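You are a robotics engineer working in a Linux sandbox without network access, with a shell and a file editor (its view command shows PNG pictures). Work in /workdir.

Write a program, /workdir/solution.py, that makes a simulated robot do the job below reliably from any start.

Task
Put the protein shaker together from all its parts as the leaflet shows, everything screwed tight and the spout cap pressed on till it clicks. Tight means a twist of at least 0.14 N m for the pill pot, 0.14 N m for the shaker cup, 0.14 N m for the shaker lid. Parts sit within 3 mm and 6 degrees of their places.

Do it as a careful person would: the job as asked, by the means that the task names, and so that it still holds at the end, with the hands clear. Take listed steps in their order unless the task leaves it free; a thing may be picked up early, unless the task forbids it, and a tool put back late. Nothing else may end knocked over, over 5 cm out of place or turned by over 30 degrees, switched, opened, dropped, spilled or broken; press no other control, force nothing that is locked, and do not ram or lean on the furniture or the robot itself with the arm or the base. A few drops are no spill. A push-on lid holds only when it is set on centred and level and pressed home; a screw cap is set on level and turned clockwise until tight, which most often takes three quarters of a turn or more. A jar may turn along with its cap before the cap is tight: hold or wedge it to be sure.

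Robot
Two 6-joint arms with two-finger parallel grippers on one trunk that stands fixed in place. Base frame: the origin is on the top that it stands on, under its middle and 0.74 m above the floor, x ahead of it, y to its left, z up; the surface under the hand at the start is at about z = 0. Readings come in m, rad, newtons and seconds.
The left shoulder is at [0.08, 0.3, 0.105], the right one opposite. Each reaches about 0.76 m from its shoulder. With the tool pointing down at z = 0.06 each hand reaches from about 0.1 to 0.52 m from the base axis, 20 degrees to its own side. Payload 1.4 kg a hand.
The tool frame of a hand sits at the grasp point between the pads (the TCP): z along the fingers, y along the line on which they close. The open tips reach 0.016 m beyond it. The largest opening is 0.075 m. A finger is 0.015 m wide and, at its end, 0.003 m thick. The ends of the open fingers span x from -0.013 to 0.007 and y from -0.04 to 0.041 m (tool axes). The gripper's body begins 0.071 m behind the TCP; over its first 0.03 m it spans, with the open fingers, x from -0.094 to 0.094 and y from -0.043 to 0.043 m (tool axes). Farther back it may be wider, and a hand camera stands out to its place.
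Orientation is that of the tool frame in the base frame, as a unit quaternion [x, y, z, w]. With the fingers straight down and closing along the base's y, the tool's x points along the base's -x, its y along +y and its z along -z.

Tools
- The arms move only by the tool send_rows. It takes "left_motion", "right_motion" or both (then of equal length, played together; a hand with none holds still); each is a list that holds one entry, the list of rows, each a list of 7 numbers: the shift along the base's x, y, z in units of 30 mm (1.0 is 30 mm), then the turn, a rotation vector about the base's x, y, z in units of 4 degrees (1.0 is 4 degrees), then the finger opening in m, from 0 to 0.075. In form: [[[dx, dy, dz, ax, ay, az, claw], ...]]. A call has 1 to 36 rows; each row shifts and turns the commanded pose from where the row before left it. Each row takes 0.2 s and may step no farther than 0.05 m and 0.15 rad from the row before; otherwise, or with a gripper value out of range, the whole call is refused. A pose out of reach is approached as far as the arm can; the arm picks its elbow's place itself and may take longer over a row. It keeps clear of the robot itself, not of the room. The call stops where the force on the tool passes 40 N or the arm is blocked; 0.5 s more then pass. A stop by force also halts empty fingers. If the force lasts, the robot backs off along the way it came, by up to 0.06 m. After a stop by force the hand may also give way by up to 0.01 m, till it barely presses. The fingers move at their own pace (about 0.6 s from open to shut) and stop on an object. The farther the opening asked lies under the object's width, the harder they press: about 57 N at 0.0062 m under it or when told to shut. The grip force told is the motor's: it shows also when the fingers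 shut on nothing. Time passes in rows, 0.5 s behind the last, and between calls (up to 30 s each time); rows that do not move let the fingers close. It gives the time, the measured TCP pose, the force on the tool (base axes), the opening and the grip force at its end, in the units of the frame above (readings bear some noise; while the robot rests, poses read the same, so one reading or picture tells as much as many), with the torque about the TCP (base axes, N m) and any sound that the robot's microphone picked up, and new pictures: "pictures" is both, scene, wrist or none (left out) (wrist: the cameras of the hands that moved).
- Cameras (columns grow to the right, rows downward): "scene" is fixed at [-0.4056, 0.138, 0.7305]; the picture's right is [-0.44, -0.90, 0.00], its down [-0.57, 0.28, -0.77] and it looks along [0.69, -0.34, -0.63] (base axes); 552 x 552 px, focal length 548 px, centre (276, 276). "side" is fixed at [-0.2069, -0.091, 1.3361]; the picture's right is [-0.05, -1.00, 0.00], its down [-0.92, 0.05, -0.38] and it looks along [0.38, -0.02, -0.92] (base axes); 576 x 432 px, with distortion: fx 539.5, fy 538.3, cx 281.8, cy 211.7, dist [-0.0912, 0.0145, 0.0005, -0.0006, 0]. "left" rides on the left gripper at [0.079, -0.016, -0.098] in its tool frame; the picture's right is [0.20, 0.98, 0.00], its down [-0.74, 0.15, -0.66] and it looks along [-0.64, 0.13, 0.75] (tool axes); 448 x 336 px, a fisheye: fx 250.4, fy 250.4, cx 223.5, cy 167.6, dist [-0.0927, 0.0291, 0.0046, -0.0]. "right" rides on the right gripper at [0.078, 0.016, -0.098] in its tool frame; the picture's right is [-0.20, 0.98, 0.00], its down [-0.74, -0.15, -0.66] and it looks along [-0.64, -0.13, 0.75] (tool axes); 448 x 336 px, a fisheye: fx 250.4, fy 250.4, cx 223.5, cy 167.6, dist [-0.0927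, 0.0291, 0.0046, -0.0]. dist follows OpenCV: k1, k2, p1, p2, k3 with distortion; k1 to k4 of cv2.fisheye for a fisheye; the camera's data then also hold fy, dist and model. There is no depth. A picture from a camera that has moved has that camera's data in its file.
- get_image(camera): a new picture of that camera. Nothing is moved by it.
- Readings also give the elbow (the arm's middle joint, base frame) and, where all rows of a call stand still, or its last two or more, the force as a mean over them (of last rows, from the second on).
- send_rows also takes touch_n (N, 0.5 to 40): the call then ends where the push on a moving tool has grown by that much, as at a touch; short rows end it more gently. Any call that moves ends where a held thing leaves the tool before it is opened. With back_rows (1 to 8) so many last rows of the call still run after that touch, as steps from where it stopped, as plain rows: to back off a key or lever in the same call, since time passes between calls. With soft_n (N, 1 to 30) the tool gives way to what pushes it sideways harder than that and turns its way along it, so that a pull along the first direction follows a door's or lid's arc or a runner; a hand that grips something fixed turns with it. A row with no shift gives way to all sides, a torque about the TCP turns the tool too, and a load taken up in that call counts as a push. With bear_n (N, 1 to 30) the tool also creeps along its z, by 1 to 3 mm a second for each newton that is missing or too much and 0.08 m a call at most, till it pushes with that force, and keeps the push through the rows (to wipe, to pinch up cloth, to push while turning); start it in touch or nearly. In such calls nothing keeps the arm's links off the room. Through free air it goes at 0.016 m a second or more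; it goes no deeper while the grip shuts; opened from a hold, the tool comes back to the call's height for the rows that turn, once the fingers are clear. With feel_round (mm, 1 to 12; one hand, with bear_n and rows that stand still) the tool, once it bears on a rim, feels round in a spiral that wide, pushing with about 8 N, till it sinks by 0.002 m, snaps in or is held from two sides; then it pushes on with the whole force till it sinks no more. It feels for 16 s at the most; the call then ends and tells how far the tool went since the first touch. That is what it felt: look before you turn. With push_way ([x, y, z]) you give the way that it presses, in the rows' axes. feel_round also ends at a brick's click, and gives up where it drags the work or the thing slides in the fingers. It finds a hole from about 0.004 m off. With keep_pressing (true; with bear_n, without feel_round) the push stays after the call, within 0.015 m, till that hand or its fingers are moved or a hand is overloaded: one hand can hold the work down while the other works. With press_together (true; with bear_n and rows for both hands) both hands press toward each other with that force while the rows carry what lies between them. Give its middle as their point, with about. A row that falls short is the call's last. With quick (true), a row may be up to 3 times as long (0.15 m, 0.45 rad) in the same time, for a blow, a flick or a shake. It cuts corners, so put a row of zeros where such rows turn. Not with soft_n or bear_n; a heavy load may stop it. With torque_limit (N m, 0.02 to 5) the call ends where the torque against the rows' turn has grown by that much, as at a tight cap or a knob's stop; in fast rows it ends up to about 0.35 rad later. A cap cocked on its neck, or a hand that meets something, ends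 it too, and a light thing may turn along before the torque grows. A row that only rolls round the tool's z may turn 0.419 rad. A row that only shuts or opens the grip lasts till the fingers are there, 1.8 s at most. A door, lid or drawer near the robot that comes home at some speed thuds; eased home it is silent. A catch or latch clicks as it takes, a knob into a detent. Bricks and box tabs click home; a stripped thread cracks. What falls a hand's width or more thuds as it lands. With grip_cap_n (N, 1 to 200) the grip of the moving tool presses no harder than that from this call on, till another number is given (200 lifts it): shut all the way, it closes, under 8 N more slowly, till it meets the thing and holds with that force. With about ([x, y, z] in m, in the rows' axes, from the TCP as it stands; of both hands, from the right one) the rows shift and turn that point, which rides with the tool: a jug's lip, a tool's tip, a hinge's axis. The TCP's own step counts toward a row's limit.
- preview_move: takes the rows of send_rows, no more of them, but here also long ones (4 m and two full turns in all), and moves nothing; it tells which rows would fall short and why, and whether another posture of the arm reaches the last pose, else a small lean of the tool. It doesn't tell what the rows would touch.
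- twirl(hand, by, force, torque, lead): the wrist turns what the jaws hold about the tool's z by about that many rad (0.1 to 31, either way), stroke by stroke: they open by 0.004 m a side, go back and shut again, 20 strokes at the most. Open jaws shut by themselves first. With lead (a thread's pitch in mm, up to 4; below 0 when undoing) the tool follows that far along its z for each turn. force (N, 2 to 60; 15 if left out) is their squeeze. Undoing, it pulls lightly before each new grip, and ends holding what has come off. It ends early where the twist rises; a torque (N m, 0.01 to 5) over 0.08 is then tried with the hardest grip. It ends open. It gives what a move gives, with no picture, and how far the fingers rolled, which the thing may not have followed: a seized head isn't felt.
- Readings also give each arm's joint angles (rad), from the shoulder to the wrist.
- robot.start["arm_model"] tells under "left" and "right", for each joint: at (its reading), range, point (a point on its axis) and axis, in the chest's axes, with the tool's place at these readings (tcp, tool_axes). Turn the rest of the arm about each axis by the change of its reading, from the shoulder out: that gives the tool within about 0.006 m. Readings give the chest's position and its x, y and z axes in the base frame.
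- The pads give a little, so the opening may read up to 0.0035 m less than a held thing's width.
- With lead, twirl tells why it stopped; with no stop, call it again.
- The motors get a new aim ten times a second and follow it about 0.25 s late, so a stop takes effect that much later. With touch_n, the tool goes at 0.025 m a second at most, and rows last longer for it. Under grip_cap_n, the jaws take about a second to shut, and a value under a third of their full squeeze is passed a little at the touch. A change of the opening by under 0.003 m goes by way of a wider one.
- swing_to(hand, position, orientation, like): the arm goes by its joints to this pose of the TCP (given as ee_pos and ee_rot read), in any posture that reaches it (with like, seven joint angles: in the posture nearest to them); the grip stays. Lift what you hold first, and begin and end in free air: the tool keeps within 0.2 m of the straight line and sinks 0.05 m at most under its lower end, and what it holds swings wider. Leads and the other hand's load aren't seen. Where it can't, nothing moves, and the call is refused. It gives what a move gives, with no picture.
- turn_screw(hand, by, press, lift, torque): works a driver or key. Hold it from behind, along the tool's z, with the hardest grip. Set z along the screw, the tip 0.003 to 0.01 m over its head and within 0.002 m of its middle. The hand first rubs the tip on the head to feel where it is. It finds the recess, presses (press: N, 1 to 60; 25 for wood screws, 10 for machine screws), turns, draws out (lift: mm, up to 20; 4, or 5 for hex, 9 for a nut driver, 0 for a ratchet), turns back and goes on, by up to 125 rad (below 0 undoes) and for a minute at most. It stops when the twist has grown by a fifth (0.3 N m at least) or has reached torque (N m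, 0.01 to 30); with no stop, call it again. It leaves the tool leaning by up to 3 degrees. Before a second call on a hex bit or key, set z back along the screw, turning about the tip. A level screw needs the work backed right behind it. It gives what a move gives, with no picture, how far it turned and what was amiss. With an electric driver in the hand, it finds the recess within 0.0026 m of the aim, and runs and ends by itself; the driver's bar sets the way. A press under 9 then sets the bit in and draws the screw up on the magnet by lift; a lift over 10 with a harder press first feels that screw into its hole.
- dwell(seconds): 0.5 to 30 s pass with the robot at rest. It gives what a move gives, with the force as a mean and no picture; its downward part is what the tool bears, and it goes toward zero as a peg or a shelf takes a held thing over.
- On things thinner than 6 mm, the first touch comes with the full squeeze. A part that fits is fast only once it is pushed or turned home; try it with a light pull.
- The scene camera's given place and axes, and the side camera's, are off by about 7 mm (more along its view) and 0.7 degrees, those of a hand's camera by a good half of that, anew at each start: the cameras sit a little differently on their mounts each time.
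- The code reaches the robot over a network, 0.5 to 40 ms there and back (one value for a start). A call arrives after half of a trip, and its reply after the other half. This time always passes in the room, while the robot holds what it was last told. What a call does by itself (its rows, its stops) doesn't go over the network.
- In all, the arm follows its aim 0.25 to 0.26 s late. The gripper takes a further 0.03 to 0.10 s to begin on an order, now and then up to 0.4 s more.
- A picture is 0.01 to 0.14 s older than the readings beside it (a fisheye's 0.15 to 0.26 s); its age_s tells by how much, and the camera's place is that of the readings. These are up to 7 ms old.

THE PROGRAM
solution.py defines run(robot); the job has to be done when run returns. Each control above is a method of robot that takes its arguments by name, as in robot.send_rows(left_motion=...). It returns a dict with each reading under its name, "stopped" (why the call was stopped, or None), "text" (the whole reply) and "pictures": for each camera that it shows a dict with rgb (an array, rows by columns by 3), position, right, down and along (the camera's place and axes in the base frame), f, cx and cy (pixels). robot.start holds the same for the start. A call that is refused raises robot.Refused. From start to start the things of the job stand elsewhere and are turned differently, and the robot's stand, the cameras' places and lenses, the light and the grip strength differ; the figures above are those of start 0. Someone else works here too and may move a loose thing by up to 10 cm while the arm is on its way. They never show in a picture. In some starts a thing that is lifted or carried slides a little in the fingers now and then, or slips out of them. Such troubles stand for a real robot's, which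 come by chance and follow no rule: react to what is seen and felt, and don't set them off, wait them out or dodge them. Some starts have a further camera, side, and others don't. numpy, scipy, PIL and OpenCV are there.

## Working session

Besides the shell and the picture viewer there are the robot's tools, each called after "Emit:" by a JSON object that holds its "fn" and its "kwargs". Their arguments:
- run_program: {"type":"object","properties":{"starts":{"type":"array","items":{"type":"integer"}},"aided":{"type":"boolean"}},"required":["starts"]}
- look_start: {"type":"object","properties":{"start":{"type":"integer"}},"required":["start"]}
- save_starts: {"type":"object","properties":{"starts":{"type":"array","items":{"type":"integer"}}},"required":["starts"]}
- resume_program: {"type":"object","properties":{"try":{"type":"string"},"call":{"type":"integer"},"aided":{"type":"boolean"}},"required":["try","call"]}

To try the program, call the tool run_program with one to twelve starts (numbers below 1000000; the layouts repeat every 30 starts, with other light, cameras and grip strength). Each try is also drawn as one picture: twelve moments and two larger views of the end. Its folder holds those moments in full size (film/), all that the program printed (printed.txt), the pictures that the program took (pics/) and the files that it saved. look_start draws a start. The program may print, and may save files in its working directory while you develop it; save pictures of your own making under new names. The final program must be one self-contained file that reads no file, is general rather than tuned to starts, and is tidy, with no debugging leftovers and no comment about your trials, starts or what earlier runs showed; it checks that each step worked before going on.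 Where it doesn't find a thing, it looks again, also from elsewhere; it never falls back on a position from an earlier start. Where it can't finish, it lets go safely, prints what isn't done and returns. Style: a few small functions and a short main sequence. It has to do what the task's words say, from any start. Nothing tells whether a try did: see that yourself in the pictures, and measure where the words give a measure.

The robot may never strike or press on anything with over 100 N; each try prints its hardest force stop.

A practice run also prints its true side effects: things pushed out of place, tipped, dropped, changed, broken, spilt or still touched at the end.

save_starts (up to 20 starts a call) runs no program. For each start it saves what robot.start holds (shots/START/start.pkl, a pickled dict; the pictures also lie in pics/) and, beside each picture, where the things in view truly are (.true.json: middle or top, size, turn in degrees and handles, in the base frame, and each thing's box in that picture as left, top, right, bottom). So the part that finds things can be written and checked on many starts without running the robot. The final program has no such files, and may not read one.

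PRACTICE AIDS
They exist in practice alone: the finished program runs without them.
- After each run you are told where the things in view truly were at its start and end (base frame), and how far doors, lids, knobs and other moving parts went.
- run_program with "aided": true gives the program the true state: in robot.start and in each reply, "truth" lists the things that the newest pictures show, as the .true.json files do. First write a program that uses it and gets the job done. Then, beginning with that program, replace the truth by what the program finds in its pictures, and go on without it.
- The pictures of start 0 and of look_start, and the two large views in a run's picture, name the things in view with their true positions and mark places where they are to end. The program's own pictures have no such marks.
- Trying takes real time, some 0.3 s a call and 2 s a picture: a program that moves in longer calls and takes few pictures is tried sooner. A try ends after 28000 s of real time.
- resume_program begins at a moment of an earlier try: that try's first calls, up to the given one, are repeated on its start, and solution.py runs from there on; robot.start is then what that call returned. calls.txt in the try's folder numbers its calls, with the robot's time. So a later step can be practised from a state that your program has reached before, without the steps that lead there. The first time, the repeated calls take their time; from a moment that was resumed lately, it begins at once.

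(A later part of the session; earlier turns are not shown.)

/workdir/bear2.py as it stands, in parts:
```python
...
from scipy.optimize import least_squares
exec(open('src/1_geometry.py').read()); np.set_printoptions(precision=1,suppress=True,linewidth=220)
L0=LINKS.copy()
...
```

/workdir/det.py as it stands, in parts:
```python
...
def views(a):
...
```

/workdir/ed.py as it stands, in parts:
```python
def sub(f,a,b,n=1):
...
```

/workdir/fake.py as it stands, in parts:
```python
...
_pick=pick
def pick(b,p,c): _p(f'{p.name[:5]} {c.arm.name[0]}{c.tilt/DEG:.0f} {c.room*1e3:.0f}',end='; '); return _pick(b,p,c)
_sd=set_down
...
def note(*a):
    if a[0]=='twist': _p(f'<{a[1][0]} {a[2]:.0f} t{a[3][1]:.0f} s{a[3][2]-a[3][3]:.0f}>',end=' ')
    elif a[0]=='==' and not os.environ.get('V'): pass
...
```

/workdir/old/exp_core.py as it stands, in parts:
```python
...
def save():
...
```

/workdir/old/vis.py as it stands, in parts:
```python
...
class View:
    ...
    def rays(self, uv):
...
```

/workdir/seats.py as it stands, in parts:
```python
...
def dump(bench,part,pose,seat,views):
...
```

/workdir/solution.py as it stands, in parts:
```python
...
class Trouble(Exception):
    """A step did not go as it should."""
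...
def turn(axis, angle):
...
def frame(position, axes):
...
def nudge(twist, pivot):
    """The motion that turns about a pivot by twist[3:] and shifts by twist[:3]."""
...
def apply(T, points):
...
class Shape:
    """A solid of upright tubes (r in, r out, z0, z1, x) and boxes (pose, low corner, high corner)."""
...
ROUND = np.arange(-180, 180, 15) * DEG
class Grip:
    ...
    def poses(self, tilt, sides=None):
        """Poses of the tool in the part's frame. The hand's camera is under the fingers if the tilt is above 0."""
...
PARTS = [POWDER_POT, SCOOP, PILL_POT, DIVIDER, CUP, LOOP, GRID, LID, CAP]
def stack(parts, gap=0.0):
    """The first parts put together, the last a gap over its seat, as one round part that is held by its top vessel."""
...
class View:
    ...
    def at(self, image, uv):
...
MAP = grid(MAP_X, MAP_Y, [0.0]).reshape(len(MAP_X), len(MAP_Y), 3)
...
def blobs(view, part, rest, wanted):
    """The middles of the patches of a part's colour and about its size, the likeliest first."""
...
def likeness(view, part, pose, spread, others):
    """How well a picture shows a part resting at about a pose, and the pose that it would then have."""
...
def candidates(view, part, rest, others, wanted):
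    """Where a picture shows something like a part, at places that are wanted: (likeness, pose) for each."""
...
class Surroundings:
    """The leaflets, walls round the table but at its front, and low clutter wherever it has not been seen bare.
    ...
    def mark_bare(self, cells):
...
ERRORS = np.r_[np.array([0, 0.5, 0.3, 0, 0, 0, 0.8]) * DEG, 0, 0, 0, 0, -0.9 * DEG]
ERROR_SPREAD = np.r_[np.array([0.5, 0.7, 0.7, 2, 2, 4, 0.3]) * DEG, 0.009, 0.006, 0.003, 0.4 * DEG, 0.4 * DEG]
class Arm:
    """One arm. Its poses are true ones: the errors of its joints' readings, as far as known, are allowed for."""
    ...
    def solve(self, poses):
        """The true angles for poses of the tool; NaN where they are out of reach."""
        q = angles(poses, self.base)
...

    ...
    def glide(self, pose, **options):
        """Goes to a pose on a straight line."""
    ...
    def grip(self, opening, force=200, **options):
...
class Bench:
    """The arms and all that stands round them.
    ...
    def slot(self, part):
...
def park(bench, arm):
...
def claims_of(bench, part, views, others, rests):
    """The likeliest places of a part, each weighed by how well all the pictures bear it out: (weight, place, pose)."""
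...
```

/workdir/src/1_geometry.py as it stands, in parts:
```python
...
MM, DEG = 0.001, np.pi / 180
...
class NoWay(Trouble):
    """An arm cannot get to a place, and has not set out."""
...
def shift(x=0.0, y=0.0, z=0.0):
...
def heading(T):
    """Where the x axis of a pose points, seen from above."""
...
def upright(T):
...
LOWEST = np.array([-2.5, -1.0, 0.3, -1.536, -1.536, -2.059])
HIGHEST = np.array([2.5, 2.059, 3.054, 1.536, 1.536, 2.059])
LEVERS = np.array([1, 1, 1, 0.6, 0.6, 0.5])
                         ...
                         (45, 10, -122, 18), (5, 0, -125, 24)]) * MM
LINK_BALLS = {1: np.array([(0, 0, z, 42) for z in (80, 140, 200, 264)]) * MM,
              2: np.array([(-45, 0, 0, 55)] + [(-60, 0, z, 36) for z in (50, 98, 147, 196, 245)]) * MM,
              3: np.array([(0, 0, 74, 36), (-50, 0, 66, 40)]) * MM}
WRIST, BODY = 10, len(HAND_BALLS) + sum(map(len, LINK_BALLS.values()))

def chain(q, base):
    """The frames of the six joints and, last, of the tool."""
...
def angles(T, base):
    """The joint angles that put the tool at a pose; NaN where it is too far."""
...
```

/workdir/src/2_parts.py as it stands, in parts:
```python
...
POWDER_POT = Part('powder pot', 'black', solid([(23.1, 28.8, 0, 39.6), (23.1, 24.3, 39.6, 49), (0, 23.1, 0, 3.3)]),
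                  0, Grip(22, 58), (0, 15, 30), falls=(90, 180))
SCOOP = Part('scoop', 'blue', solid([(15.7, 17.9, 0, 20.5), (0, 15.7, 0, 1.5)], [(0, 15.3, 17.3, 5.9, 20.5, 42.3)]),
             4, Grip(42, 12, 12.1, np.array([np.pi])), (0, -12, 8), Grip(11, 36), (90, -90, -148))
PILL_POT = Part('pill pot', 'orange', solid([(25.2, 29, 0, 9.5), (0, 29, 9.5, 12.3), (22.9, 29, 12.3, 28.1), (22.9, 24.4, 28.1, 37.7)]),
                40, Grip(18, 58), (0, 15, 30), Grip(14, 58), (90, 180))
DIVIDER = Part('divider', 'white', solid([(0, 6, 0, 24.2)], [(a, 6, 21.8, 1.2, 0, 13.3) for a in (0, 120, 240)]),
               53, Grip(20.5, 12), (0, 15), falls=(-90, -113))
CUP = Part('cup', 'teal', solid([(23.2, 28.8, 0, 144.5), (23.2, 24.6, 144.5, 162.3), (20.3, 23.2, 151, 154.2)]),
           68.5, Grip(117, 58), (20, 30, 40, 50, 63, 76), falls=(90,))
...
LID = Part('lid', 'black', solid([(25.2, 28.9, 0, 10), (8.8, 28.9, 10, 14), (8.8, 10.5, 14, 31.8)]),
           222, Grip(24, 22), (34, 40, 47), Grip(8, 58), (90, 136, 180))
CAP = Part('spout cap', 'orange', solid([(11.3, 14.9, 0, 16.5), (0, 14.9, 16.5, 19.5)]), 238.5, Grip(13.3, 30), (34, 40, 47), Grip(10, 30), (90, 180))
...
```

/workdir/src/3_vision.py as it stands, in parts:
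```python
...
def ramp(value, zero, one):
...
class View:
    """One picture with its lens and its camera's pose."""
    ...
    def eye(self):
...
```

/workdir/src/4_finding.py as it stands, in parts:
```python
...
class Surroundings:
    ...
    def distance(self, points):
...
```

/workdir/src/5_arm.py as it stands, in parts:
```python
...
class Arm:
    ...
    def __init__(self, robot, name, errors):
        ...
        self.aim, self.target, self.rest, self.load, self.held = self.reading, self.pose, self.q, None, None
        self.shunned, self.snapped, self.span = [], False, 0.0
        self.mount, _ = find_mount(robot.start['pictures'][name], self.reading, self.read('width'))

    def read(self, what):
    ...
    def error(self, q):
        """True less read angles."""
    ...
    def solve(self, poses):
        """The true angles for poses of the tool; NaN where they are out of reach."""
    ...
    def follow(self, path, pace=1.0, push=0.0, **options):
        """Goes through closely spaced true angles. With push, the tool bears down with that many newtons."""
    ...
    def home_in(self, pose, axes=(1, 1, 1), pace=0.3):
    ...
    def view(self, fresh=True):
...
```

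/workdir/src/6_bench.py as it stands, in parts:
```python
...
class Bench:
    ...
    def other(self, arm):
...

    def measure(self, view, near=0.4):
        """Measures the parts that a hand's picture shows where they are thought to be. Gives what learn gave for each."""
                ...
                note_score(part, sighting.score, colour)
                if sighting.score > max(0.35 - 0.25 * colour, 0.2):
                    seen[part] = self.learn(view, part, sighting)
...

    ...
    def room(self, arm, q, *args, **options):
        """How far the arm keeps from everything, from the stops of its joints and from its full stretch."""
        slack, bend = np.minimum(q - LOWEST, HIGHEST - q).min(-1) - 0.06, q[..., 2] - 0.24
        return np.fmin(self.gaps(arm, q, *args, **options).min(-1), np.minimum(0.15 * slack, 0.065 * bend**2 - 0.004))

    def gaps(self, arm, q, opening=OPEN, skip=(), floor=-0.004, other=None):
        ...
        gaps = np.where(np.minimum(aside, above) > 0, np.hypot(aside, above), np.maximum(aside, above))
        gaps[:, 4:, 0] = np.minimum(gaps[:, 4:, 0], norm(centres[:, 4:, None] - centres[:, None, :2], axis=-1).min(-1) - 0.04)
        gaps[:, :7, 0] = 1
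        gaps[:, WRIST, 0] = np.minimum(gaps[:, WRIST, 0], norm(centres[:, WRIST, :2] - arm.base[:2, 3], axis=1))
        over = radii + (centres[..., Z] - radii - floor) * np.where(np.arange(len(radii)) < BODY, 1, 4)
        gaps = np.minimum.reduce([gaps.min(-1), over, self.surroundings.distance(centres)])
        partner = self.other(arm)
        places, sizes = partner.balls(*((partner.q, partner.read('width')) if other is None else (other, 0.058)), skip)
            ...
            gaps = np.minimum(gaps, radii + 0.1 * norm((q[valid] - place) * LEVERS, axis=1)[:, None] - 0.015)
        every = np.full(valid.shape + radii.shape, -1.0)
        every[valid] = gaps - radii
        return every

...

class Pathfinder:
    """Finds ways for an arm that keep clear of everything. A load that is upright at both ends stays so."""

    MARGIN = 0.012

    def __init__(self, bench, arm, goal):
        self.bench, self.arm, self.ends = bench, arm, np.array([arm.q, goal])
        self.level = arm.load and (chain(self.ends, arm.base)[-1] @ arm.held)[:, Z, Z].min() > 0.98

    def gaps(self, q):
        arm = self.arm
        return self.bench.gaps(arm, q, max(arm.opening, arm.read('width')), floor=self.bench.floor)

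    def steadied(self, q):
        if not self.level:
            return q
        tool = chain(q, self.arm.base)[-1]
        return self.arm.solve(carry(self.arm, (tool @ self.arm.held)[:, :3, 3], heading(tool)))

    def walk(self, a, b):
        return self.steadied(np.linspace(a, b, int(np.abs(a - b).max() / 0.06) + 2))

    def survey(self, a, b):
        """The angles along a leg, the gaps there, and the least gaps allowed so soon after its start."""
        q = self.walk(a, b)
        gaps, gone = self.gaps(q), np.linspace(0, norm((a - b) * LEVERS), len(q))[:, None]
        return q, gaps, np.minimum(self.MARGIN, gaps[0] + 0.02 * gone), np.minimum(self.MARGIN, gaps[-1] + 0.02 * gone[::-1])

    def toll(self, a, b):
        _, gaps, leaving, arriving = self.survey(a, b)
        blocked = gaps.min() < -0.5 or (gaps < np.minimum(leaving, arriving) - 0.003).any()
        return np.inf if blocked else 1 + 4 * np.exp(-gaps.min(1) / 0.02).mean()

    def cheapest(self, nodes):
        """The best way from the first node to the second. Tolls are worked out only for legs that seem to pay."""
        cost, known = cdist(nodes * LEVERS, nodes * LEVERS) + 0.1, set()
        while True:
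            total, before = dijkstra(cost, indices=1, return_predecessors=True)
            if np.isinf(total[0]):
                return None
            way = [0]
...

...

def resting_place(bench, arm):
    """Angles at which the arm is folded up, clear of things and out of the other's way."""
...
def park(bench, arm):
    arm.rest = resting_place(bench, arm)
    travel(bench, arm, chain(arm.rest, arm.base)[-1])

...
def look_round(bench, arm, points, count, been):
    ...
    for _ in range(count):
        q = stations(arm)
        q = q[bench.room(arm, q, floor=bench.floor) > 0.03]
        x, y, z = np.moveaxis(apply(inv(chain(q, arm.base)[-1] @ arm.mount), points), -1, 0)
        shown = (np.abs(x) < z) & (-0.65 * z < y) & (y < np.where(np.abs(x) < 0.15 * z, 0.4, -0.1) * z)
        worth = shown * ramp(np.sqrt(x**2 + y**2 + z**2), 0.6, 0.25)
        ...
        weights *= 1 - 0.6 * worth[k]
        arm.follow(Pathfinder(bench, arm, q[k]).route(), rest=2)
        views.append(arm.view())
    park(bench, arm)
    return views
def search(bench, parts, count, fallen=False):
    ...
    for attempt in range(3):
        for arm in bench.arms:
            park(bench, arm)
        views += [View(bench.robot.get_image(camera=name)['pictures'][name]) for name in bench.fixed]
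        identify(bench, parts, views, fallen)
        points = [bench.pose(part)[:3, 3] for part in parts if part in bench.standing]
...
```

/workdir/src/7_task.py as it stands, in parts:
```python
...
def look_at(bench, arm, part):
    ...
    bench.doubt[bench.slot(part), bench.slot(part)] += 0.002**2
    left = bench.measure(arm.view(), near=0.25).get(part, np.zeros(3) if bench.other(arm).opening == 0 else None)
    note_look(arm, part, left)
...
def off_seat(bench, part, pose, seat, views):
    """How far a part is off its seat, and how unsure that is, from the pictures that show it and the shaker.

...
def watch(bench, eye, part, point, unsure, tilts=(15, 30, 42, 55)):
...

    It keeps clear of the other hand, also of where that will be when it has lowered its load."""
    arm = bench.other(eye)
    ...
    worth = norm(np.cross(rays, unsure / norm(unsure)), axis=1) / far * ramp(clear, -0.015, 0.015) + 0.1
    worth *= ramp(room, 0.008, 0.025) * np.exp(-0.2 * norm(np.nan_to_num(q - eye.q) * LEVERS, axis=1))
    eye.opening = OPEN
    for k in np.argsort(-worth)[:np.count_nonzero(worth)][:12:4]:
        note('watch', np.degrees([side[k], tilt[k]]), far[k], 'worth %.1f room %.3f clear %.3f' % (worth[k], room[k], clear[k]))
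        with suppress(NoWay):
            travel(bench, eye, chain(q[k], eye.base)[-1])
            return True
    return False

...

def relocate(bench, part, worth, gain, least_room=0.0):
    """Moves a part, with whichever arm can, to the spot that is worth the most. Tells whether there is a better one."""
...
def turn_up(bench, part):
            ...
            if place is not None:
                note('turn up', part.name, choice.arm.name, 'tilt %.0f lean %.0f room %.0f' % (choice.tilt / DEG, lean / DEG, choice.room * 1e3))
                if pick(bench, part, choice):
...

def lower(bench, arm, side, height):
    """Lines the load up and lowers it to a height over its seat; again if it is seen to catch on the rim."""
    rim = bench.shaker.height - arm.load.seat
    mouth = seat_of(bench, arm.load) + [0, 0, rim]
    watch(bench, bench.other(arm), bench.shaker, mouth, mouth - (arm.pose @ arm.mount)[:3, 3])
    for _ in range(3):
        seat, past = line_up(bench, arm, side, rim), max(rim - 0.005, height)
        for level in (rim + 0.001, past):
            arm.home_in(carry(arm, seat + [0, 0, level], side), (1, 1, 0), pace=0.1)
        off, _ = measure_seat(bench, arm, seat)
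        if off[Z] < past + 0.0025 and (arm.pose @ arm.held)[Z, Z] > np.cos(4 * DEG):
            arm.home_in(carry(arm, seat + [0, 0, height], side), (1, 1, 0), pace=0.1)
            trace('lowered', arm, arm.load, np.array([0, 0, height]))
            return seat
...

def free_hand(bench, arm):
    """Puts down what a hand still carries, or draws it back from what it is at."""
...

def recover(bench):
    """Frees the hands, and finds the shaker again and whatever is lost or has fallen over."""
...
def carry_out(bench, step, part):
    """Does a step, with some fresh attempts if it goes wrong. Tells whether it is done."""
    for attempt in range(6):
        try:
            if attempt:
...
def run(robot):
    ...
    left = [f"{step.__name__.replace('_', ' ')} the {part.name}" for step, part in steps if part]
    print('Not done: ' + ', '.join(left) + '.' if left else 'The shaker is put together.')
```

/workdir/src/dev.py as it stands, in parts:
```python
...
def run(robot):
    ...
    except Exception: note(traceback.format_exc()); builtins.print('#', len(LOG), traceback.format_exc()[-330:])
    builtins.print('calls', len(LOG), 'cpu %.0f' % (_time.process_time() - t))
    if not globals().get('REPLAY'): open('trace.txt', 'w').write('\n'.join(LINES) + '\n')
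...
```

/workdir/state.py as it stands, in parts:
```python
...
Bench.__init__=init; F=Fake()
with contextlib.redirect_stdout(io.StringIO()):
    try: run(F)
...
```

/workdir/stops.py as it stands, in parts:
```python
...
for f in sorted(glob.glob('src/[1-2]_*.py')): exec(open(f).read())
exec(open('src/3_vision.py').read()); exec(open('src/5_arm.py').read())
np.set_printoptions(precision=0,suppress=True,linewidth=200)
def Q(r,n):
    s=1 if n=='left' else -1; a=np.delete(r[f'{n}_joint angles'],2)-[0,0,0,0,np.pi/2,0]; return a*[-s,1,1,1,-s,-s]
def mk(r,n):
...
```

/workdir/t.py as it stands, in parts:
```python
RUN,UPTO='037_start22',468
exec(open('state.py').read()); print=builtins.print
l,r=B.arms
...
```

```bash
cd /workdir && cp -r src old/src_c9 && cat ed.py build.sh
python3 - <<'EOF'
from ed import sub
sub('1_geometry.py',"""LINK_BALLS = {1: np.array([(0, 0, z, 42) for z in (80, 140, 200, 264)]) * MM,""",
"""LINK_BALLS = {1: np.array([(0, 0, 0, 52)] + [(0, 0, z, 42) for z in (80, 140, 200, 264)]) * MM,""")
sub('1_geometry.py',"WRIST, BODY = 10,","WRIST, BODY = 11,")
sub('6_bench.py',"""        slack, bend = np.minimum(q - LOWEST, HIGHEST - q).min(-1) - 0.06, q[..., 2] - 0.24
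""","""        read = q - arm.error(q)
        slack, bend = np.minimum(read - LOWEST, HIGHEST - read).min(-1) - 0.06, q[..., 2] - 0.24
""")
sub('6_bench.py',"""        gaps[:, 4:, 0] = np.minimum(gaps[:, 4:, 0], norm(centres[:, 4:, None] - centres[:, None, :2], axis=-1).min(-1) - 0.04)
        gaps[:, :7, 0] = 1
""","""        own = norm(centres[:, :, None] - centres[:, None, :3], axis=-1) - [0.06, 0.04, 0.04]
        gaps[..., 0] = np.minimum(gaps[..., 0], own.min(-1))
        gaps[:, :8, 0] = 1
""")
sub('6_bench.py',"""        gaps = np.minimum.reduce([gaps.min(-1), over, self.surroundings.distance(centres)])
""","""        over[:, :3] = 1
        gaps = np.minimum.reduce([gaps.min(-1), over, self.surroundings.distance(centres)])
""")
sub('6_bench.py',"""        every = np.full(valid.shape + radii.shape, -1.0)
""","""        gaps[:, 0] = 1
        every = np.full(valid.shape + radii.shape, -1.0)
""")
s=open('src/6_bench.py').read()
a=s.index('class Pathfinder:'); b=s.index('def resting_place')
s=s[:a]+'''class Pathfinder:
    """Finds ways for an arm that keep a margin from everything, or near their ends as much as there is at these.

    With level, the load stays upright."""

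    def __init__(self, bench, arm, goal, margin, level):
        self.bench, self.arm, self.ends, self.margin, self.level = bench, arm, np.array([arm.q, goal]), margin, level
        self.at_ends = self.gaps(self.ends)

    def gaps(self, q):
        arm = self.arm
        return self.bench.gaps(arm, q, max(arm.opening, arm.read('width')), floor=self.bench.floor)

    def steadied(self, q):
        """The angles near q that have the load as upright as the joints let it be; NaN if that is not enough."""
        if not self.level:
            return q
        arm, tool = self.arm, chain(q, self.arm.base)[-1]
        level = angles(carry(arm, (tool @ arm.held)[:, :3, 3], heading(tool)), arm.base)
        q = np.clip(np.where(np.isnan(level), q, level), LOWEST + 0.04 + arm.error(q), HIGHEST - 0.04 + arm.error(q))
        return np.where(keeps_upright(arm, q)[:, None], q, np.nan)

    def walk(self, a, b):
        return self.steadied(np.linspace(a, b, int(np.abs(a - b).max() / 0.06) + 2))

    def check(self, q):
        """Whether the arm may be at each of some angles, and how much room it has there."""
        gaps, gone = self.gaps(q), cdist(np.nan_to_num(q) * LEVERS, self.ends * LEVERS)[..., None]
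        least = np.minimum(self.margin, (self.at_ends + 1.6 * self.margin * gone).min(1)) - 0.003
        return (gaps >= least).all(1), gaps.min(1)

    def toll(self, a, b):
        allowed, room = self.check(self.walk(a, b))
        return 1 + 4 * np.exp(-room / 0.02).mean() if allowed.all() else np.inf

    def cheapest(self, nodes):
        """The best way from the first node to the second. Tolls are worked out only for legs that seem to pay."""
        cost, known = cdist(nodes * LEVERS, nodes * LEVERS) + 0.1, set()
        while True:
            total, before = dijkstra(cost, indices=1, return_predecessors=True)
            if np.isinf(total[0]):
                return None
            way = [0]
            while way[-1] != 1:
                way.append(before[way[-1]])
            legs = list(zip(way, way[1:]))
            if known.issuperset(legs):
                return np.vstack([self.walk(nodes[a], nodes[b]) for a, b in legs])
            for a, b in set(legs) - known:
                cost[a, b] = cost[b, a] = cost[a, b] * self.toll(nodes[a], nodes[b])
                known |= {(a, b), (b, a)}

    def explore(self):
        """Grows a tree of ways from each end at random, and gives the nodes that join them if they meet."""
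        chance, trees = np.random.default_rng(0), [[[end]] for end in self.ends]
        for k in range(1500):
            aim = trees[k % 2][chance.integers(len(trees[k % 2]))][-1] + chance.normal(size=6) * chance.uniform(0.1, 1)
            aim, met = np.clip(aim, LOWEST + 0.12, HIGHEST - 0.12), []
            for tree in (trees[k % 2], trees[1 - k % 2]):
                way = tree[np.argmin(norm((np.array([way[-1] for way in tree]) - aim) * LEVERS, axis=1))]
                q = self.walk(way[-1], aim)
                free = np.cumprod(self.check(q)[0]).sum()
                if free < 2:
                    break
                aim = q[free - 1]
                tree.append(way + [aim])
                met += tree[-1][1:]
                if free == len(q) and tree is not trees[k % 2]:
                    return np.array(met)
        return np.zeros((0, 6))

    def route(self):
        """Closely spaced angles from where the arm is to the goal, or None."""
        arm, ends = self.arm, self.ends
        raised = arm.solve(shift(z=np.array([0.04, 0.08, 0.12]))[:, None] @ chain(ends, arm.base)[-1]).reshape(-1, 6)
        free = self.steadied(stations(arm))
        free = free[np.argsort(cdist(free, ends).sum(1))]
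        free = free[self.gaps(free).min(1) > 0.025]
        nodes = np.vstack([ends, raised[self.check(raised)[0]], free[:20], free[20::12]])
        way = self.cheapest(nodes)
        return self.cheapest(np.vstack([nodes, self.explore()])) if way is None else way


def keeps_upright(arm, q):
    return (chain(q, arm.base)[-1] @ arm.held)[..., Z, Z] > np.cos(10 * DEG)


def move(bench, arm, goal):
    """Takes an arm to some angles: on a wide way with its load upright if there is one, else on a narrow one."""
    level = bool(arm.load) and keeps_upright(arm, np.array([arm.q, goal])).all()
    filled = arm.load is bench.shaker and bench.done > 1
    for margin, level in dict.fromkeys([(0.012, level), (0.012, level and filled), (0.004, level and filled)]):
        finder = Pathfinder(bench, arm, goal, margin, level)
        way = finder.route() if finder.at_ends[1].min() > -0.02 else None
        note_route(finder, way)
        if way is not None:
            arm.follow(way, pace=0.35 if filled or margin < 0.01 else 0.8, rest=2)
            arm.aim = arm.reading
            return
    arm.shunned.append(goal)
    raise NoWay(f'no free way for the {arm.name} arm')


def travel(bench, arm, pose):
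    goal = arm.solve(pose)
    if np.isnan(goal).any():
        raise NoWay(f'the {arm.name} arm cannot reach')
    if np.abs(goal - arm.q).max() > 0.02:
        move(bench, arm, goal)


'''+s[b:]
open('src/6_bench.py','w').write(s)
sub('6_bench.py',"""        q = stations(arm)
        q = q[bench.room(arm, q, floor=bench.floor) > 0.03]
""","""        q = stations(arm)
        room = bench.room(arm, q, floor=bench.floor)
        q = q[room > min(0.03, room.max() - 0.005)]
""")
sub('6_bench.py',"""        arm.follow(Pathfinder(bench, arm, q[k]).route(), rest=2)
        views.append(arm.view())
""","""        with suppress(NoWay):
            move(bench, arm, q[k])
        views.append(arm.view())
""")
sub('6_bench.py',"def measure(self, view, near=0.4):","def measure(self, view, near=0.4, strict=0.35):")
sub('6_bench.py',"max(0.35 - 0.25 * colour, 0.2)","max(strict - 0.25 * colour, 0.19)")
sub('7_task.py',"bench.measure(arm.view(), near=0.25).get(part","bench.measure(arm.view(), near=0.25, strict=0.2).get(part")
EOF
cat >> src/dev.py <<'EOF'
def note_route(f, way):
    if way is None or f.at_ends[1].min() < -0.005: note('ROUTE', f.arm.name, f.margin, f.level, 'ends', f.at_ends.min(1) * 1e3, f.at_ends.argmin(1), 'none' if way is None else len(way))
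EOF
```

```text
def sub(f,a,b,n=1):
    f='/workdir/src/'+f if '/' not in f else f
    s=open(f).read(); assert s.count(a)>=1,(f,a); assert n==0 or s.count(a)==n,(f,a,s.count(a)); open(f,'w').write(s.replace(a,b))
#!/bin/bash
# ./build.sh extra files -> solution.py
cd /workdir; cat src/[1-7]_*.py "$@" > solution.py; python3 -m py_compile solution.py
```

```bash
cd /workdir && mkdir -p states seats && cat > dump.py <<'EOF'
# python3 dump.py RUN [all] : replays; saves the state after the survey (states/) and, with all, the inputs of off_seat (seats/)
import sys,pickle; RUN=sys.argv[1]; ALL=len(sys.argv)>2; UPTO=10**6; SEATS=[]
src=open('state.py').read().replace("with contextlib","""
exec(open('src/keep.py').read())
_s=survey
def survey2(b,_):
    _s(b,_); keep_state(b,'states/%s.pkl'%RUN)
    if not ALL: raise Done
survey2.__name__='survey'; STEPS[0]=(survey2,None)
_V=View.__init__
def vinit(s,p,pose=None): _V(s,p,pose); s.picture=p
View.__init__=vinit
_o=off_seat
def off_seat(bench,part,pose,seat,views):
    below={SCOOP: POWDER_POT, PILL_POT: POWDER_POT, DIVIDER: PILL_POT, CUP: PILL_POT, CAP: LID}.get(part, CUP)
    SEATS.append(dict(k=F.k,part=part.name,pose=pose,seat=seat,shaker=bench.pose(bench.shaker),tubes=bench.shaker.shape.tubes,
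      held=[a.name for a in bench.arms if a.load],others=[(s.tubes,s.boxes,T) for s,T in bench.hiding([bench.shaker,part])],
      views=[(v.arm.name,v.picture,v.pose,np.packbits(v.free>0.5)) for v in views],truth=dict(TRUTH),
      true=(true_pose(part)-true_pose(below))[:3,3]-[0,0,part.seat-below.seat]))
    return _o(bench,part,pose,seat,views)
with contextlib""")
exec(src)
if ALL: pickle.dump(SEATS,open('seats/%s.pkl'%RUN,'wb'))
EOF
cat > src/keep.py <<'EOF'
def keep_state(b, name):
    S = b.surroundings; r = {k: v for a in b.arms for k, v in a.reply.items() if k.startswith(a.name)}
    pickle.dump(dict(state=b.state, doubt=b.doubt, standing={p.name: T for p, T in b.standing.items()}, leaflet=S.leaflet, bare=np.packbits(S.bare),
                     table=np.packbits(S.table), mounts=[a.mount for a in b.arms], rests=[a.rest for a in b.arms], reply=r, truth=dict(TRUTH)), open(name, 'wb'))
EOF
(export OMP_NUM_THREADS=1; (for r in 037_start22 036_start6 036_start11 036_start14 037_start25; do python3 dump.py $r all; done; for r in 037_start16 037_start19 037_start27 030_start1 030_start2; do python3 dump.py $r; done) > /tmp/d1.txt 2>&1 & (for r in 037_start23 036_start7 036_start13 036_start15 037_start18; do python3 dump.py $r all; done; for r in 036_start5 036_start10 030_start8; do python3 dump.py $r; done) > /tmp/d2.txt 2>&1 &) ; sleep 1; python3 - <<'EOF'
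from ed import sub
sub('7_task.py','''    rim = bench.shaker.height - arm.load.seat
    mouth = seat_of(bench, arm.load) + [0, 0, rim]
    watch(bench, bench.other(arm), bench.shaker, mouth, mouth - (arm.pose @ arm.mount)[:3, 3])
    for _ in range(3):
        seat, past = line_up(bench, arm, side, rim), max(rim - 0.005, height)
        for level in (rim + 0.001, past):
            arm.home_in(carry(arm, seat + [0, 0, level], side), (1, 1, 0), pace=0.1)
        off, _ = measure_seat(bench, arm, seat)
        if off[Z] < past + 0.0025 and (arm.pose @ arm.held)[Z, Z] > np.cos(4 * DEG):
            arm.home_in(carry(arm, seat + [0, 0, height], side), (1, 1, 0), pace=0.1)
''','''    rim = bench.shaker.height - arm.load.seat
    mouth = seat_of(bench, arm.load) + [0, 0, rim]
    for _ in range(3):
        watch(bench, bench.other(arm), bench.shaker, mouth, mouth - (arm.pose @ arm.mount)[:3, 3])
        seat = line_up(bench, arm, side, rim)
        arm.home_in(carry(arm, seat + [0, 0, rim + 0.001], side), (1, 1, 0), pace=0.1)
        seat = dip(bench, arm, side, seat, max(rim - 0.005, height))
        if seat is not None:
            arm.home_in(carry(arm, seat + [0, 0, height], side), (1, 1, 0), pace=0.1)
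''')
sub('7_task.py','''def lower(bench''','''def dip(bench, arm, side, seat, level):
    """Lowers the load till it is seen at a level under the rim. Gives the seat as seen then, or None if the load catches."""
    for _ in range(3):
        arm.home_in(carry(arm, seat + [0, 0, level], side), (1, 1, 0), pace=0.1)
        seen, pose = measure_seat(bench, arm, seat)[0][Z], arm.pose @ arm.held
        if pose[Z, Z] > np.cos(4 * DEG) and seen < level + 0.0025:
            return seat
        if pose[Z, Z] < np.cos(4 * DEG) or pose[Z, 3] - seat[Z] > level + 0.003:
            break
        seat = np.r_[seat[:2], pose[Z, 3] - seen]
    return None


def lower(bench''')
sub('7_task.py',"""    worth *= ramp(room, 0.008, 0.025) * np.exp(-0.2 * norm(np.nan_to_num(q - eye.q) * LEVERS, axis=1))
""","""    worth *= ramp(room, 0.008, 0.025) * np.exp(-0.2 * norm(np.nan_to_num(q - eye.q) * LEVERS, axis=1))
    for ray in eye.rays:
        worth *= 0.5 + 0.5 * ramp(norm(rays - ray, axis=1), 0, 0.5)
""")
sub('7_task.py',"""            travel(bench, eye, chain(q[k], eye.base)[-1])
""","""            move(bench, eye, q[k])
            eye.rays.append(rays[k])
""")
sub('7_task.py',"""    It keeps clear of the other hand, also of where that will be when it has lowered its load.""","""    It looks from a new side if it can, and keeps clear of the other hand, also once that has lowered its load.""")
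sub('7_task.py',"""    for attempt in range(6):
        try:""","""    for arm in bench.arms:
        arm.rays.clear()
    for attempt in range(6):
        try:""")
sub('5_arm.py',"self.shunned, self.snapped, self.span = [], False, 0.0","self.shunned, self.rays, self.snapped, self.span = [], [], False, 0.0")
sub('6_bench.py',"""    level = bool(arm.load) and""","""    if np.abs(goal - arm.q).max() < 0.02:
        return
    level = bool(arm.load) and""")
sub('6_bench.py',"""    if np.abs(goal - arm.q).max() > 0.02:
        move(bench, arm, goal)
""","""    move(bench, arm, goal)
""")
sub('6_bench.py',"""    travel(bench, arm, chain(arm.rest, arm.base)[-1])""","""    move(bench, arm, arm.rest)""")
EOF
```

```text
(no output)
```

```bash
cd /workdir && python3 - <<'EOF'
from ed import sub
s=open('src/7_task.py').read()
a=s.index('def free_hand('); b=s.index('def recover(')
s=s[:a]+'''def put_away(bench, arm):
    """Lifts the load clear of whatever it is at, and sets it down on a free place."""
    lifted = shift(z=np.arange(0, 0.09, 0.01)) @ arm.pose
    with suppress(Trouble):
        arm.glide(lifted[np.argmax(np.minimum(bench.room(arm, arm.solve(lifted), arm.read('width')), 0.012))], pace=0.3)
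    park(bench, bench.other(arm))
    sight_load(bench, arm)
    for lean in (*arm.load.leans, 90 * DEG):
        place = landing(bench, arm, arm.load, inv(arm.held), lean)
        if place is not None:
            return set_down(bench, arm, place)
    raise Trouble(f'there is no place to put the {arm.load.name} down')


def free_hand(bench, arm):
    """Puts down what a hand still carries, or draws it back from what it is at."""
    if arm.load:
        with suppress(Trouble):
            arm.grip(0)
        arm.load = arm.load if arm.read('width') > 0.005 else None
    if arm.load:
        put_away(bench, arm)
    elif arm.opening == 0 or bench.room(arm, arm.q[None], arm.read('width'))[0] < 0.005:
        with suppress(Trouble):
            back_off(arm)


'''+s[b:]
open('src/7_task.py','w').write(s)
EOF
cat > mc.py <<'EOF'
# Monte-Carlo dry run from real survey states: python3 mc.py STATE:SEED ... (seed 0 = as surveyed; FAULT=p injects troubles)
import sys, time, os, pickle
from tools import *
REPLAY=True; FAULT=float(os.environ.get('FAULT',0)); V=os.environ.get('V')
exec(compile(open('solution.py').read(),'solution.py','exec'))
_p=builtins.print; OUT=[]
def say(*a): OUT.append(' '.join(map(str,a)))
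class Fake:
    Refused=ValueError
    def __init__(s,r): s.r={**r,'text':'','stopped':None}; s.start=s.r; s.n=0
    def send_rows(s,**kw):
        r=dict(s.r); r['text']=''; s.n+=1
        for h in ('left','right'):
            sd=1 if h=='left' else -1; base=shift(0.06,0.3*sd,0.1053)
            for row in kw.get(h+'_motion',[[]])[0]:
                assert np.linalg.norm(row[:3])*.03<.05 and np.linalg.norm(row[3:6])*np.radians(4)<.15,row
                if row[6]>0: r[h+'_width']=row[6]
                T=s.T[h]; T=frame(T[:3,3]+np.array(row[:3])*.03,Rotation.from_rotvec(np.radians(4)*np.array(row[3:6])).as_matrix()@T[:3,:3])
                q=angles(T,base)
                if not ((q>LOWEST)&(q<HIGHEST)).all(): r['text']='out of reach'; say('OUT OF REACH',h,np.round(q,2).tolist()); break
                s.T[h]=T; r[h+'_joint angles']=[-sd*q[0],q[1],0,q[2],q[3],-sd*q[4]+np.pi/2,-sd*q[5]]
        s.r=r; return r
    def get_image(s,camera): return {'pictures':{camera:None}}
key=lambda p:p.name
def make(s,robot):
    global B; B=s
    s.robot,s.state,s.doubt=robot,ST['state'].copy(),ST['doubt'].copy(); s.arms=[]
    for k,n in enumerate(('left','right')):
        global find_mount; find_mount=lambda *a:(ST['mounts'][k],1); robot.start['pictures']={n:None}
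        s.arms.append(Arm(robot,n,s.state[12*k:12*k+12])); s.arms[-1].rest=ST['rests'][k]
    robot.T={a.name:a.reading for a in s.arms}
    s.shaker,s.done,s.turned=stack(PARTS[:1]),1,0.0; s.standing,s.traces,s.lifted,s.fixed={}, {}, None, []
    S=s.surroundings=Surroundings.__new__(Surroundings); un=lambda a:np.unpackbits(a)[:MAP[...,0].size].reshape(MAP.shape[:2])
    S.leaflet,S.bare,S.table=ST['leaflet'],un(ST['bare']),un(ST['table'])>0; S.mark_bare(False)
    parts=[s.shaker]+PARTS[1:]; W.clear()
    for p in parts: W[key(p)]=shift(*s.state[s.slot(p)])@ST['standing'][p.name]
    if SEED:
        s.state[:24]=np.tile(ERRORS,2)+rng.normal(size=24)*np.tile(ERROR_SPREAD,2)
        for _ in range(3000):
            P=np.array([W[key(p)][:3,3] for p in parts])[rng.permutation(8+1)]+rng.normal(size=(9,3))*[.012,.012,0]
            R=np.array([p.reach for p in parts]); D=cdist(P,P)+np.eye(9)-R-R[:,None]
            if D.min()>0.012 and (S.distance(P+[0,0,.02])>R+0.005).all() and (cdist(P[:,:2],[[.06,.3],[.06,-.3],[-.01,0]]).min(1)>R+0.055).all():
                for p,x in zip(parts,P): W[key(p)]=shift(*x)@turn(Z,rng.uniform(0,6.28))
                break
        else: say('(unshuffled)')
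    for p in parts: s.note(p,W[key(p)],0.003)
Bench.__init__=make; W={}
def survey(b,_):
    for a in b.arms: park(b,a)
STEPS[0]=(survey,None)
def measure(s,v,near=0,strict=0):
    return {p:rng.normal(size=3)*[3e-4,3e-4,0] for p in s.standing if norm((s.pose(p)-W[key(p)])[:2,3])<0.015 and abs(s.pose(p)[Z,Z]-W[key(p)][Z,Z])<0.3}
Bench.measure=measure; Bench.map_table=lambda s,v:None
class FV:
    def __init__(s,a): s.arm=a; s.eye=(a.pose@a.mount)[:3,3]
Arm.view=lambda s,fresh=True:FV(s); Arm.blot=Arm.place=lambda s,v:None
def identify(b,parts,views,fallen=False):
    for p in parts: b.note(p,W[key(p)],0.003)
def recognise(b,p): inspect(b,p,apply(b.pose(p),p.middle)); b.note(p,W[key(p)],0.003)
def look_on_shaker(b,p): inspect(b,b.shaker,seat_of(b,p)+[0,0,b.shaker.height-p.seat]); return False
def off_seat(bench,part,pose,seat,views):
    return pose[:3,3]-seat,np.eye(3)*(4e-6 if part is CUP and rng.random()<.5 else 1e-8)
_dip=dip
def dip(b,*a):
    s=_dip(b,*a); return None if rng.random()<3*FAULT else s
def sight_load(b,arm,trust=0):
    if trust: arm.held=arm.held@nudge(rng.normal(size=6)*[.001,0,.001,.01,.01,.02],np.zeros(3))
    elif rng.random()<FAULT/8: drop(b,arm)
def drop(b,arm):
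    p=arm.load; x=(arm.pose@arm.held)[:3,3]*[1,1,0]; rest=p.rests[rng.integers(len(p.rests)) if p is not b.shaker else 0]
    W[key(p)]=shift(*free_near(b,p,x))@turn(Z,rng.uniform(0,6.28))@rest; say('DROP',p.name,'%.0f'%np.degrees(np.arccos(rest[Z,Z])))
    arm.robot.robot.r[arm.name+'_width']=0.0; raise Trouble('the held thing left the tool')
def free_near(b,p,x):
    for k in range(200):
        y=x+rng.normal(size=3)*[.04,.04,0]*(1+k/50)
        if all(norm((W[key(o)][:2,3]-y[:2]))>o.reach+max(p.reach,p.height/2)+.005 for o in [b.shaker]+PARTS[b.done:] if o is not p) and b.surroundings.distance(y+[0,0,.02])>p.reach and cdist([y[:2]],[[.06,.3],[.06,-.3],[-.01,0]]).min()>p.reach+.055: break
    return y
_look=look_at
def look_at(b,arm,p):
    if rng.random()<FAULT and b.other(arm).opening: W[key(p)]=frame(free_near(b,p,W[key(p)][:3,3]),W[key(p)][:3,:3]); say('MOVED',p.name)
    return _look(b,arm,p)
def close_on(arm,part,grip,force=0,wider=0): arm.robot.robot.r[arm.name+'_width']=grip.width; arm.grip(0)
press_home=lambda arm,*a:setattr(arm,'snapped',True)
trace=note_look=lambda *a:None
def wind(bench,arm,part,twist):
    arm.follow(angles(shift(*seat_of(bench,part))@HOLDS[part][1].poses(twist.tilt,np.linspace(*twist.stroke,30)),arm.base)); bench.turned=9
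_pick=pick
def pick(b,p,c): N[0]+=1; say(f'{p.name[:5]} {c.arm.name[0]}{c.tilt/DEG:.0f} {c.room*1e3:.0f}'); N[1]=min(N[1],c.room); return _pick(b,p,c)
_sd=set_down
def set_down(b,a,place):
    p=a.load; say('TO',(place[:2,3]*1e3).round()); _sd(b,a,place); W[key(p)]=shift(*rng.normal(size=2)*.002)@b.pose(p)
    if place[Z,Z]<0.5: W[key(p)]=min((shift(*apply(place,p.middle)[:2])@turn(Z,a)@r for r in p.rests for a in ROUND),key=lambda T:norm(T[:3,Z]-place[:3,Z]))
    b.note(p,W[key(p)],0.003)
def note(*a):
    if a[0]=='twist': say(f'<{a[1][0]} {a[2]:.0f} t{a[3][1]:.0f} s{a[3][2]-a[3][3]:.0f}>'); N[1]=min(N[1],a[2]/1e3)
    elif a[0]=='ROUTE' or V and a[0] not in ('watch','relocate','=='): say(*a)
def print(*a): say('!',*a)
exec(open('dbg2.py').read())
for arg in sys.argv[1:]:
    name,SEED=arg.split(':'); SEED=int(SEED); ST=pickle.load(open(glob.glob(f'states/*start{name}.pkl')[-1],'rb')); rng=np.random.default_rng([SEED,int(name)])
    OUT.clear(); LOG.clear(); N=[0,1]; t=time.process_time(); F=Fake(ST['reply'])
    try: _run(Spy(F))
    except Exception: say('! CRASH',traceback.format_exc()[-500:])
    ok='put together' in OUT[-1]; odd=[o for o in OUT if o.startswith(('!','ROUTE','OUT','DROP','MOVED','(')) and 'put together' not in o]
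    _p(arg,'ok' if ok else 'FAIL','picks',N[0],'room %.0f'%(N[1]*1e3),'cpu %.0f'%(time.process_time()-t),'; '.join(OUT if V else [o.replace('! Trouble: ','!')[:70] for o in odd][:14]),flush=True)
EOF
echo > dbg2.py; cat > mc.sh <<'EOF'
#!/bin/bash
cd /workdir; export OMP_NUM_THREADS=1 OPENBLAS_NUM_THREADS=1; printf '%s\n' "$@" | xargs -P2 -n2 python3 mc.py 2>&1
EOF
chmod +x mc.sh; ./build.sh src/dev.py; ls states seats; cat /tmp/d1.txt /tmp/d2.txt
```

```text
seats:

states:
037_start22.pkl
037_start23.pkl
```

```bash
cd /workdir && cat > t.py <<'EOF'
from tools import *
REPLAY=True
exec(open('solution.py').read()); print=builtins.print
class R: start=log('037_start28')[0][2]
Spy(R); b=Bench(R)
T=true_pose(CUP)
for v,n in zip(b.views,b.fixed+['l','r']):
    print(n,[x[:2]*1e3 for x in blobs(v,CUP,CUP.rests[0],b.surroundings.in_front)],[(round(l,2),p[:2,3]*1e3) for l,p in candidates(v,CUP,CUP.rests[0],b.hiding([]),b.surroundings.in_front)],'at truth %.2f'%likeness(v,CUP,T,0.02,b.hiding([]))[0])
print(claims_of(b,CUP,b.views,b.hiding([]),CUP.rests[:1]))
Image.fromarray(gam(R.start['pictures']['side']['rgb'])).save('v/a.png')
EOF
OMP_NUM_THREADS=1 python3 t.py
```

```text
Traceback (most recent call last):
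  File "/workdir/t.py", line 5, in <module>
    Spy(R); b=Bench(R)
    ~~~^^^
  File "<string>", line 1881, in __init__
AttributeError: type object 'R' has no attribute 'Refused'
```

View /workdir/v/a.png

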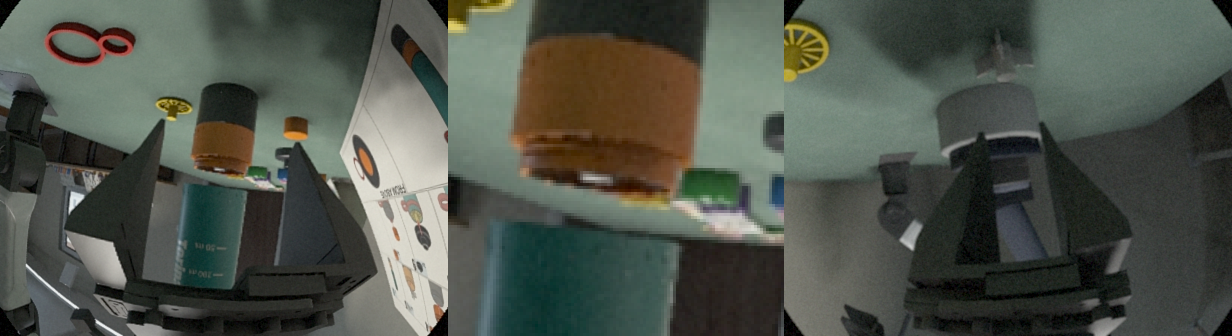

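```bash
cd /workdir && sed -i "s/^class R: start=/class R: Refused=ValueError; start=/" t.py && OMP_NUM_THREADS=1 python3 t.py; ls states seats
```

```text
scene [array([ 452., -338.])] [(np.float64(0.1), array([ 392.4, -316.4]))] at truth 0.18
side [array([ 516., -338.])] [(np.float64(0.05), array([ 502.6, -352.9]))] at truth 0.05
l [] [] at truth 0.00
r [array([ 488., -334.])] [(np.float64(0.04), array([ 533.7, -350.9]))] at truth 0.06
[(np.float64(0.0228008900635935), array([ 0.4, -0.3]), array([[ 1. , -0. ,  0. ,  0.4],
       [ 0. ,  1. ,  0. , -0.3],
       [ 0. ,  0. ,  1. ,  0. ],
       [ 0. ,  0. ,  0. ,  1. ]]))]
seats:

states:
037_start22.pkl
037_start23.pkl
```

```bash
cd /workdir && cat > seatt.py <<'EOF'
# regression of off_seat on recorded inputs: python3 seatt.py [part]
import sys,pickle; from tools import *
REPLAY=True; exec(compile(open('solution.py').read(),'solution.py','exec')); print=builtins.print
trace=note=lambda *a:None
EYES=[]; note_eye=lambda view,shaker,seen,off:EYES.append((view.arm,shaker.score,seen.score,off,seen.ray))
BY={p.name:p for p in PARTS}
class Bn:
    def __init__(s,d):
        s.d=d; s.shaker=type('S',(),dict(shape=Shape(d['tubes'])))
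    def pose(s,p): return s.d['shaker']
    def hiding(s,but): return [(Shape(t,b),T) for t,b,T in s.d['others']]
def views(d):
    V=[]
    for n,pic,pose,free in d['views']:
        v=View(pic,pose); v.arm=n; v.free=np.unpackbits(free)[:v.free.size].reshape(v.free.shape).astype(np.float32); V.append(v)
    return V
def cases(only=None):
    for f in sorted(glob.glob('seats/*.pkl')):
        for d in pickle.load(open(f,'rb')):
            if not only or d['part'] in only: yield f[6:-4],d
def evaluate(only=None,verbose=False):
    R={}
    for run,d in cases(only):
        if not d['held']: continue
        EYES.clear()
        try: off,doubt=off_seat(Bn(d),BY[d['part']],d['pose'],d['seat'],views(d))
        except Trouble: off,doubt=np.full(3,np.nan),np.eye(3)
        e=off-d['true']
        if len(EYES)==1: r=EYES[0][4]/norm(EYES[0][4]); e=e-r*(e@r)
        R.setdefault(d['part'],[]).append((run,d['k'],*(e*1e3),len(EYES)))
        if verbose: print(run,d['k'],e*1e3,[(a[0],round(s,2),round(t,2),((o-d['true'])*1e3).round(1).tolist()) for a,s,t,o,_ in EYES])
    for p,L in R.items():
        a=np.array([l[2:] for l in L]); xy=np.hypot(a[:,0],a[:,1]); z=a[:,2]-np.nanmedian(a[:,2]); w=np.argsort(-xy)[:2]
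        print(f'{p:12} n {len(a)} eyes {a[:,3].mean():.2f} xy rms {np.sqrt(np.nanmean(xy**2)):.2f} 90% {np.nanpercentile(xy,90):.1f} max {np.nanmax(xy):.1f} | z med {np.nanmedian(a[:,2]):.1f} sd {np.nanstd(z):.2f} max {np.nanmax(np.abs(z)):.1f}',[L[k][:2] for k in w])
if __name__=='__main__': evaluate(sys.argv[1:] or None,bool(os.environ.get('V')))
EOF
sleep 420; ls states seats
```

```text
seats:
036_start11.pkl
036_start13.pkl
036_start6.pkl
036_start7.pkl
037_start22.pkl
037_start23.pkl

states:
036_start11.pkl
036_start13.pkl
036_start14.pkl
036_start15.pkl
036_start6.pkl
036_start7.pkl
037_start22.pkl
037_start23.pkl
```

```bash
cd /workdir && OMP_NUM_THREADS=1 python3 seatt.py; ./mc.sh 22:0 23:0
```

```text
scoop        n 31 eyes 2.00 xy rms 1.03 90% 1.5 max 2.0 | z med 2.0 sd 0.54 max 1.1 [('036_start13', 123), ('036_start13', 153)]
pill pot     n 34 eyes 2.00 xy rms 0.86 90% 1.2 max 1.8 | z med 0.1 sd 1.01 max 3.5 [('036_start13', 184), ('036_start7', 154)]
divider      n 41 eyes 1.98 xy rms 1.05 90% 1.4 max 3.7 | z med -0.6 sd 1.42 max 3.7 [('036_start15', 290), ('036_start13', 372)]
cup          n 37 eyes 1.00 xy rms 1.46 90% 2.2 max 4.2 | z med -0.4 sd 0.75 max 2.5 [('037_start22', 425), ('037_start22', 368)]
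carry loop   n 26 eyes 2.00 xy rms 1.03 90% 1.5 max 2.3 | z med -0.4 sd 0.46 max 1.3 [('036_start7', 549), ('036_start11', 561)]
mixing grid  n 24 eyes 1.79 xy rms 0.86 90% 1.2 max 1.8 | z med 0.1 sd 0.55 max 1.7 [('036_start11', 661), ('036_start7', 619)]
lid          n 20 eyes 2.00 xy rms 1.02 90% 1.4 max 2.3 | z med 0.0 sd 0.35 max 0.8 [('036_start13', 689), ('036_start13', 681)]
spout cap    n 20 eyes 1.95 xy rms 0.80 90% 1.2 max 1.6 | z med -0.6 sd 0.52 max 1.3 [('036_start6', 736), ('036_start7', 800)]
22:0 FAIL picks 0 room 1000 cpu 0 ! CRASH ~~~~~~~~~~~~^^^^^^^^^^^^^^^^^^^^^^^^^^^^^^^^^^^^^^^^^^^^^^^^^^
23:0 FAIL picks 0 room 1000 cpu 0 ! CRASH ~~~~~~~~~~~~^^^^^^^^^^^^^^^^^^^^^^^^^^^^^^^^^^^^^^^^^^^^^^^^^^
```

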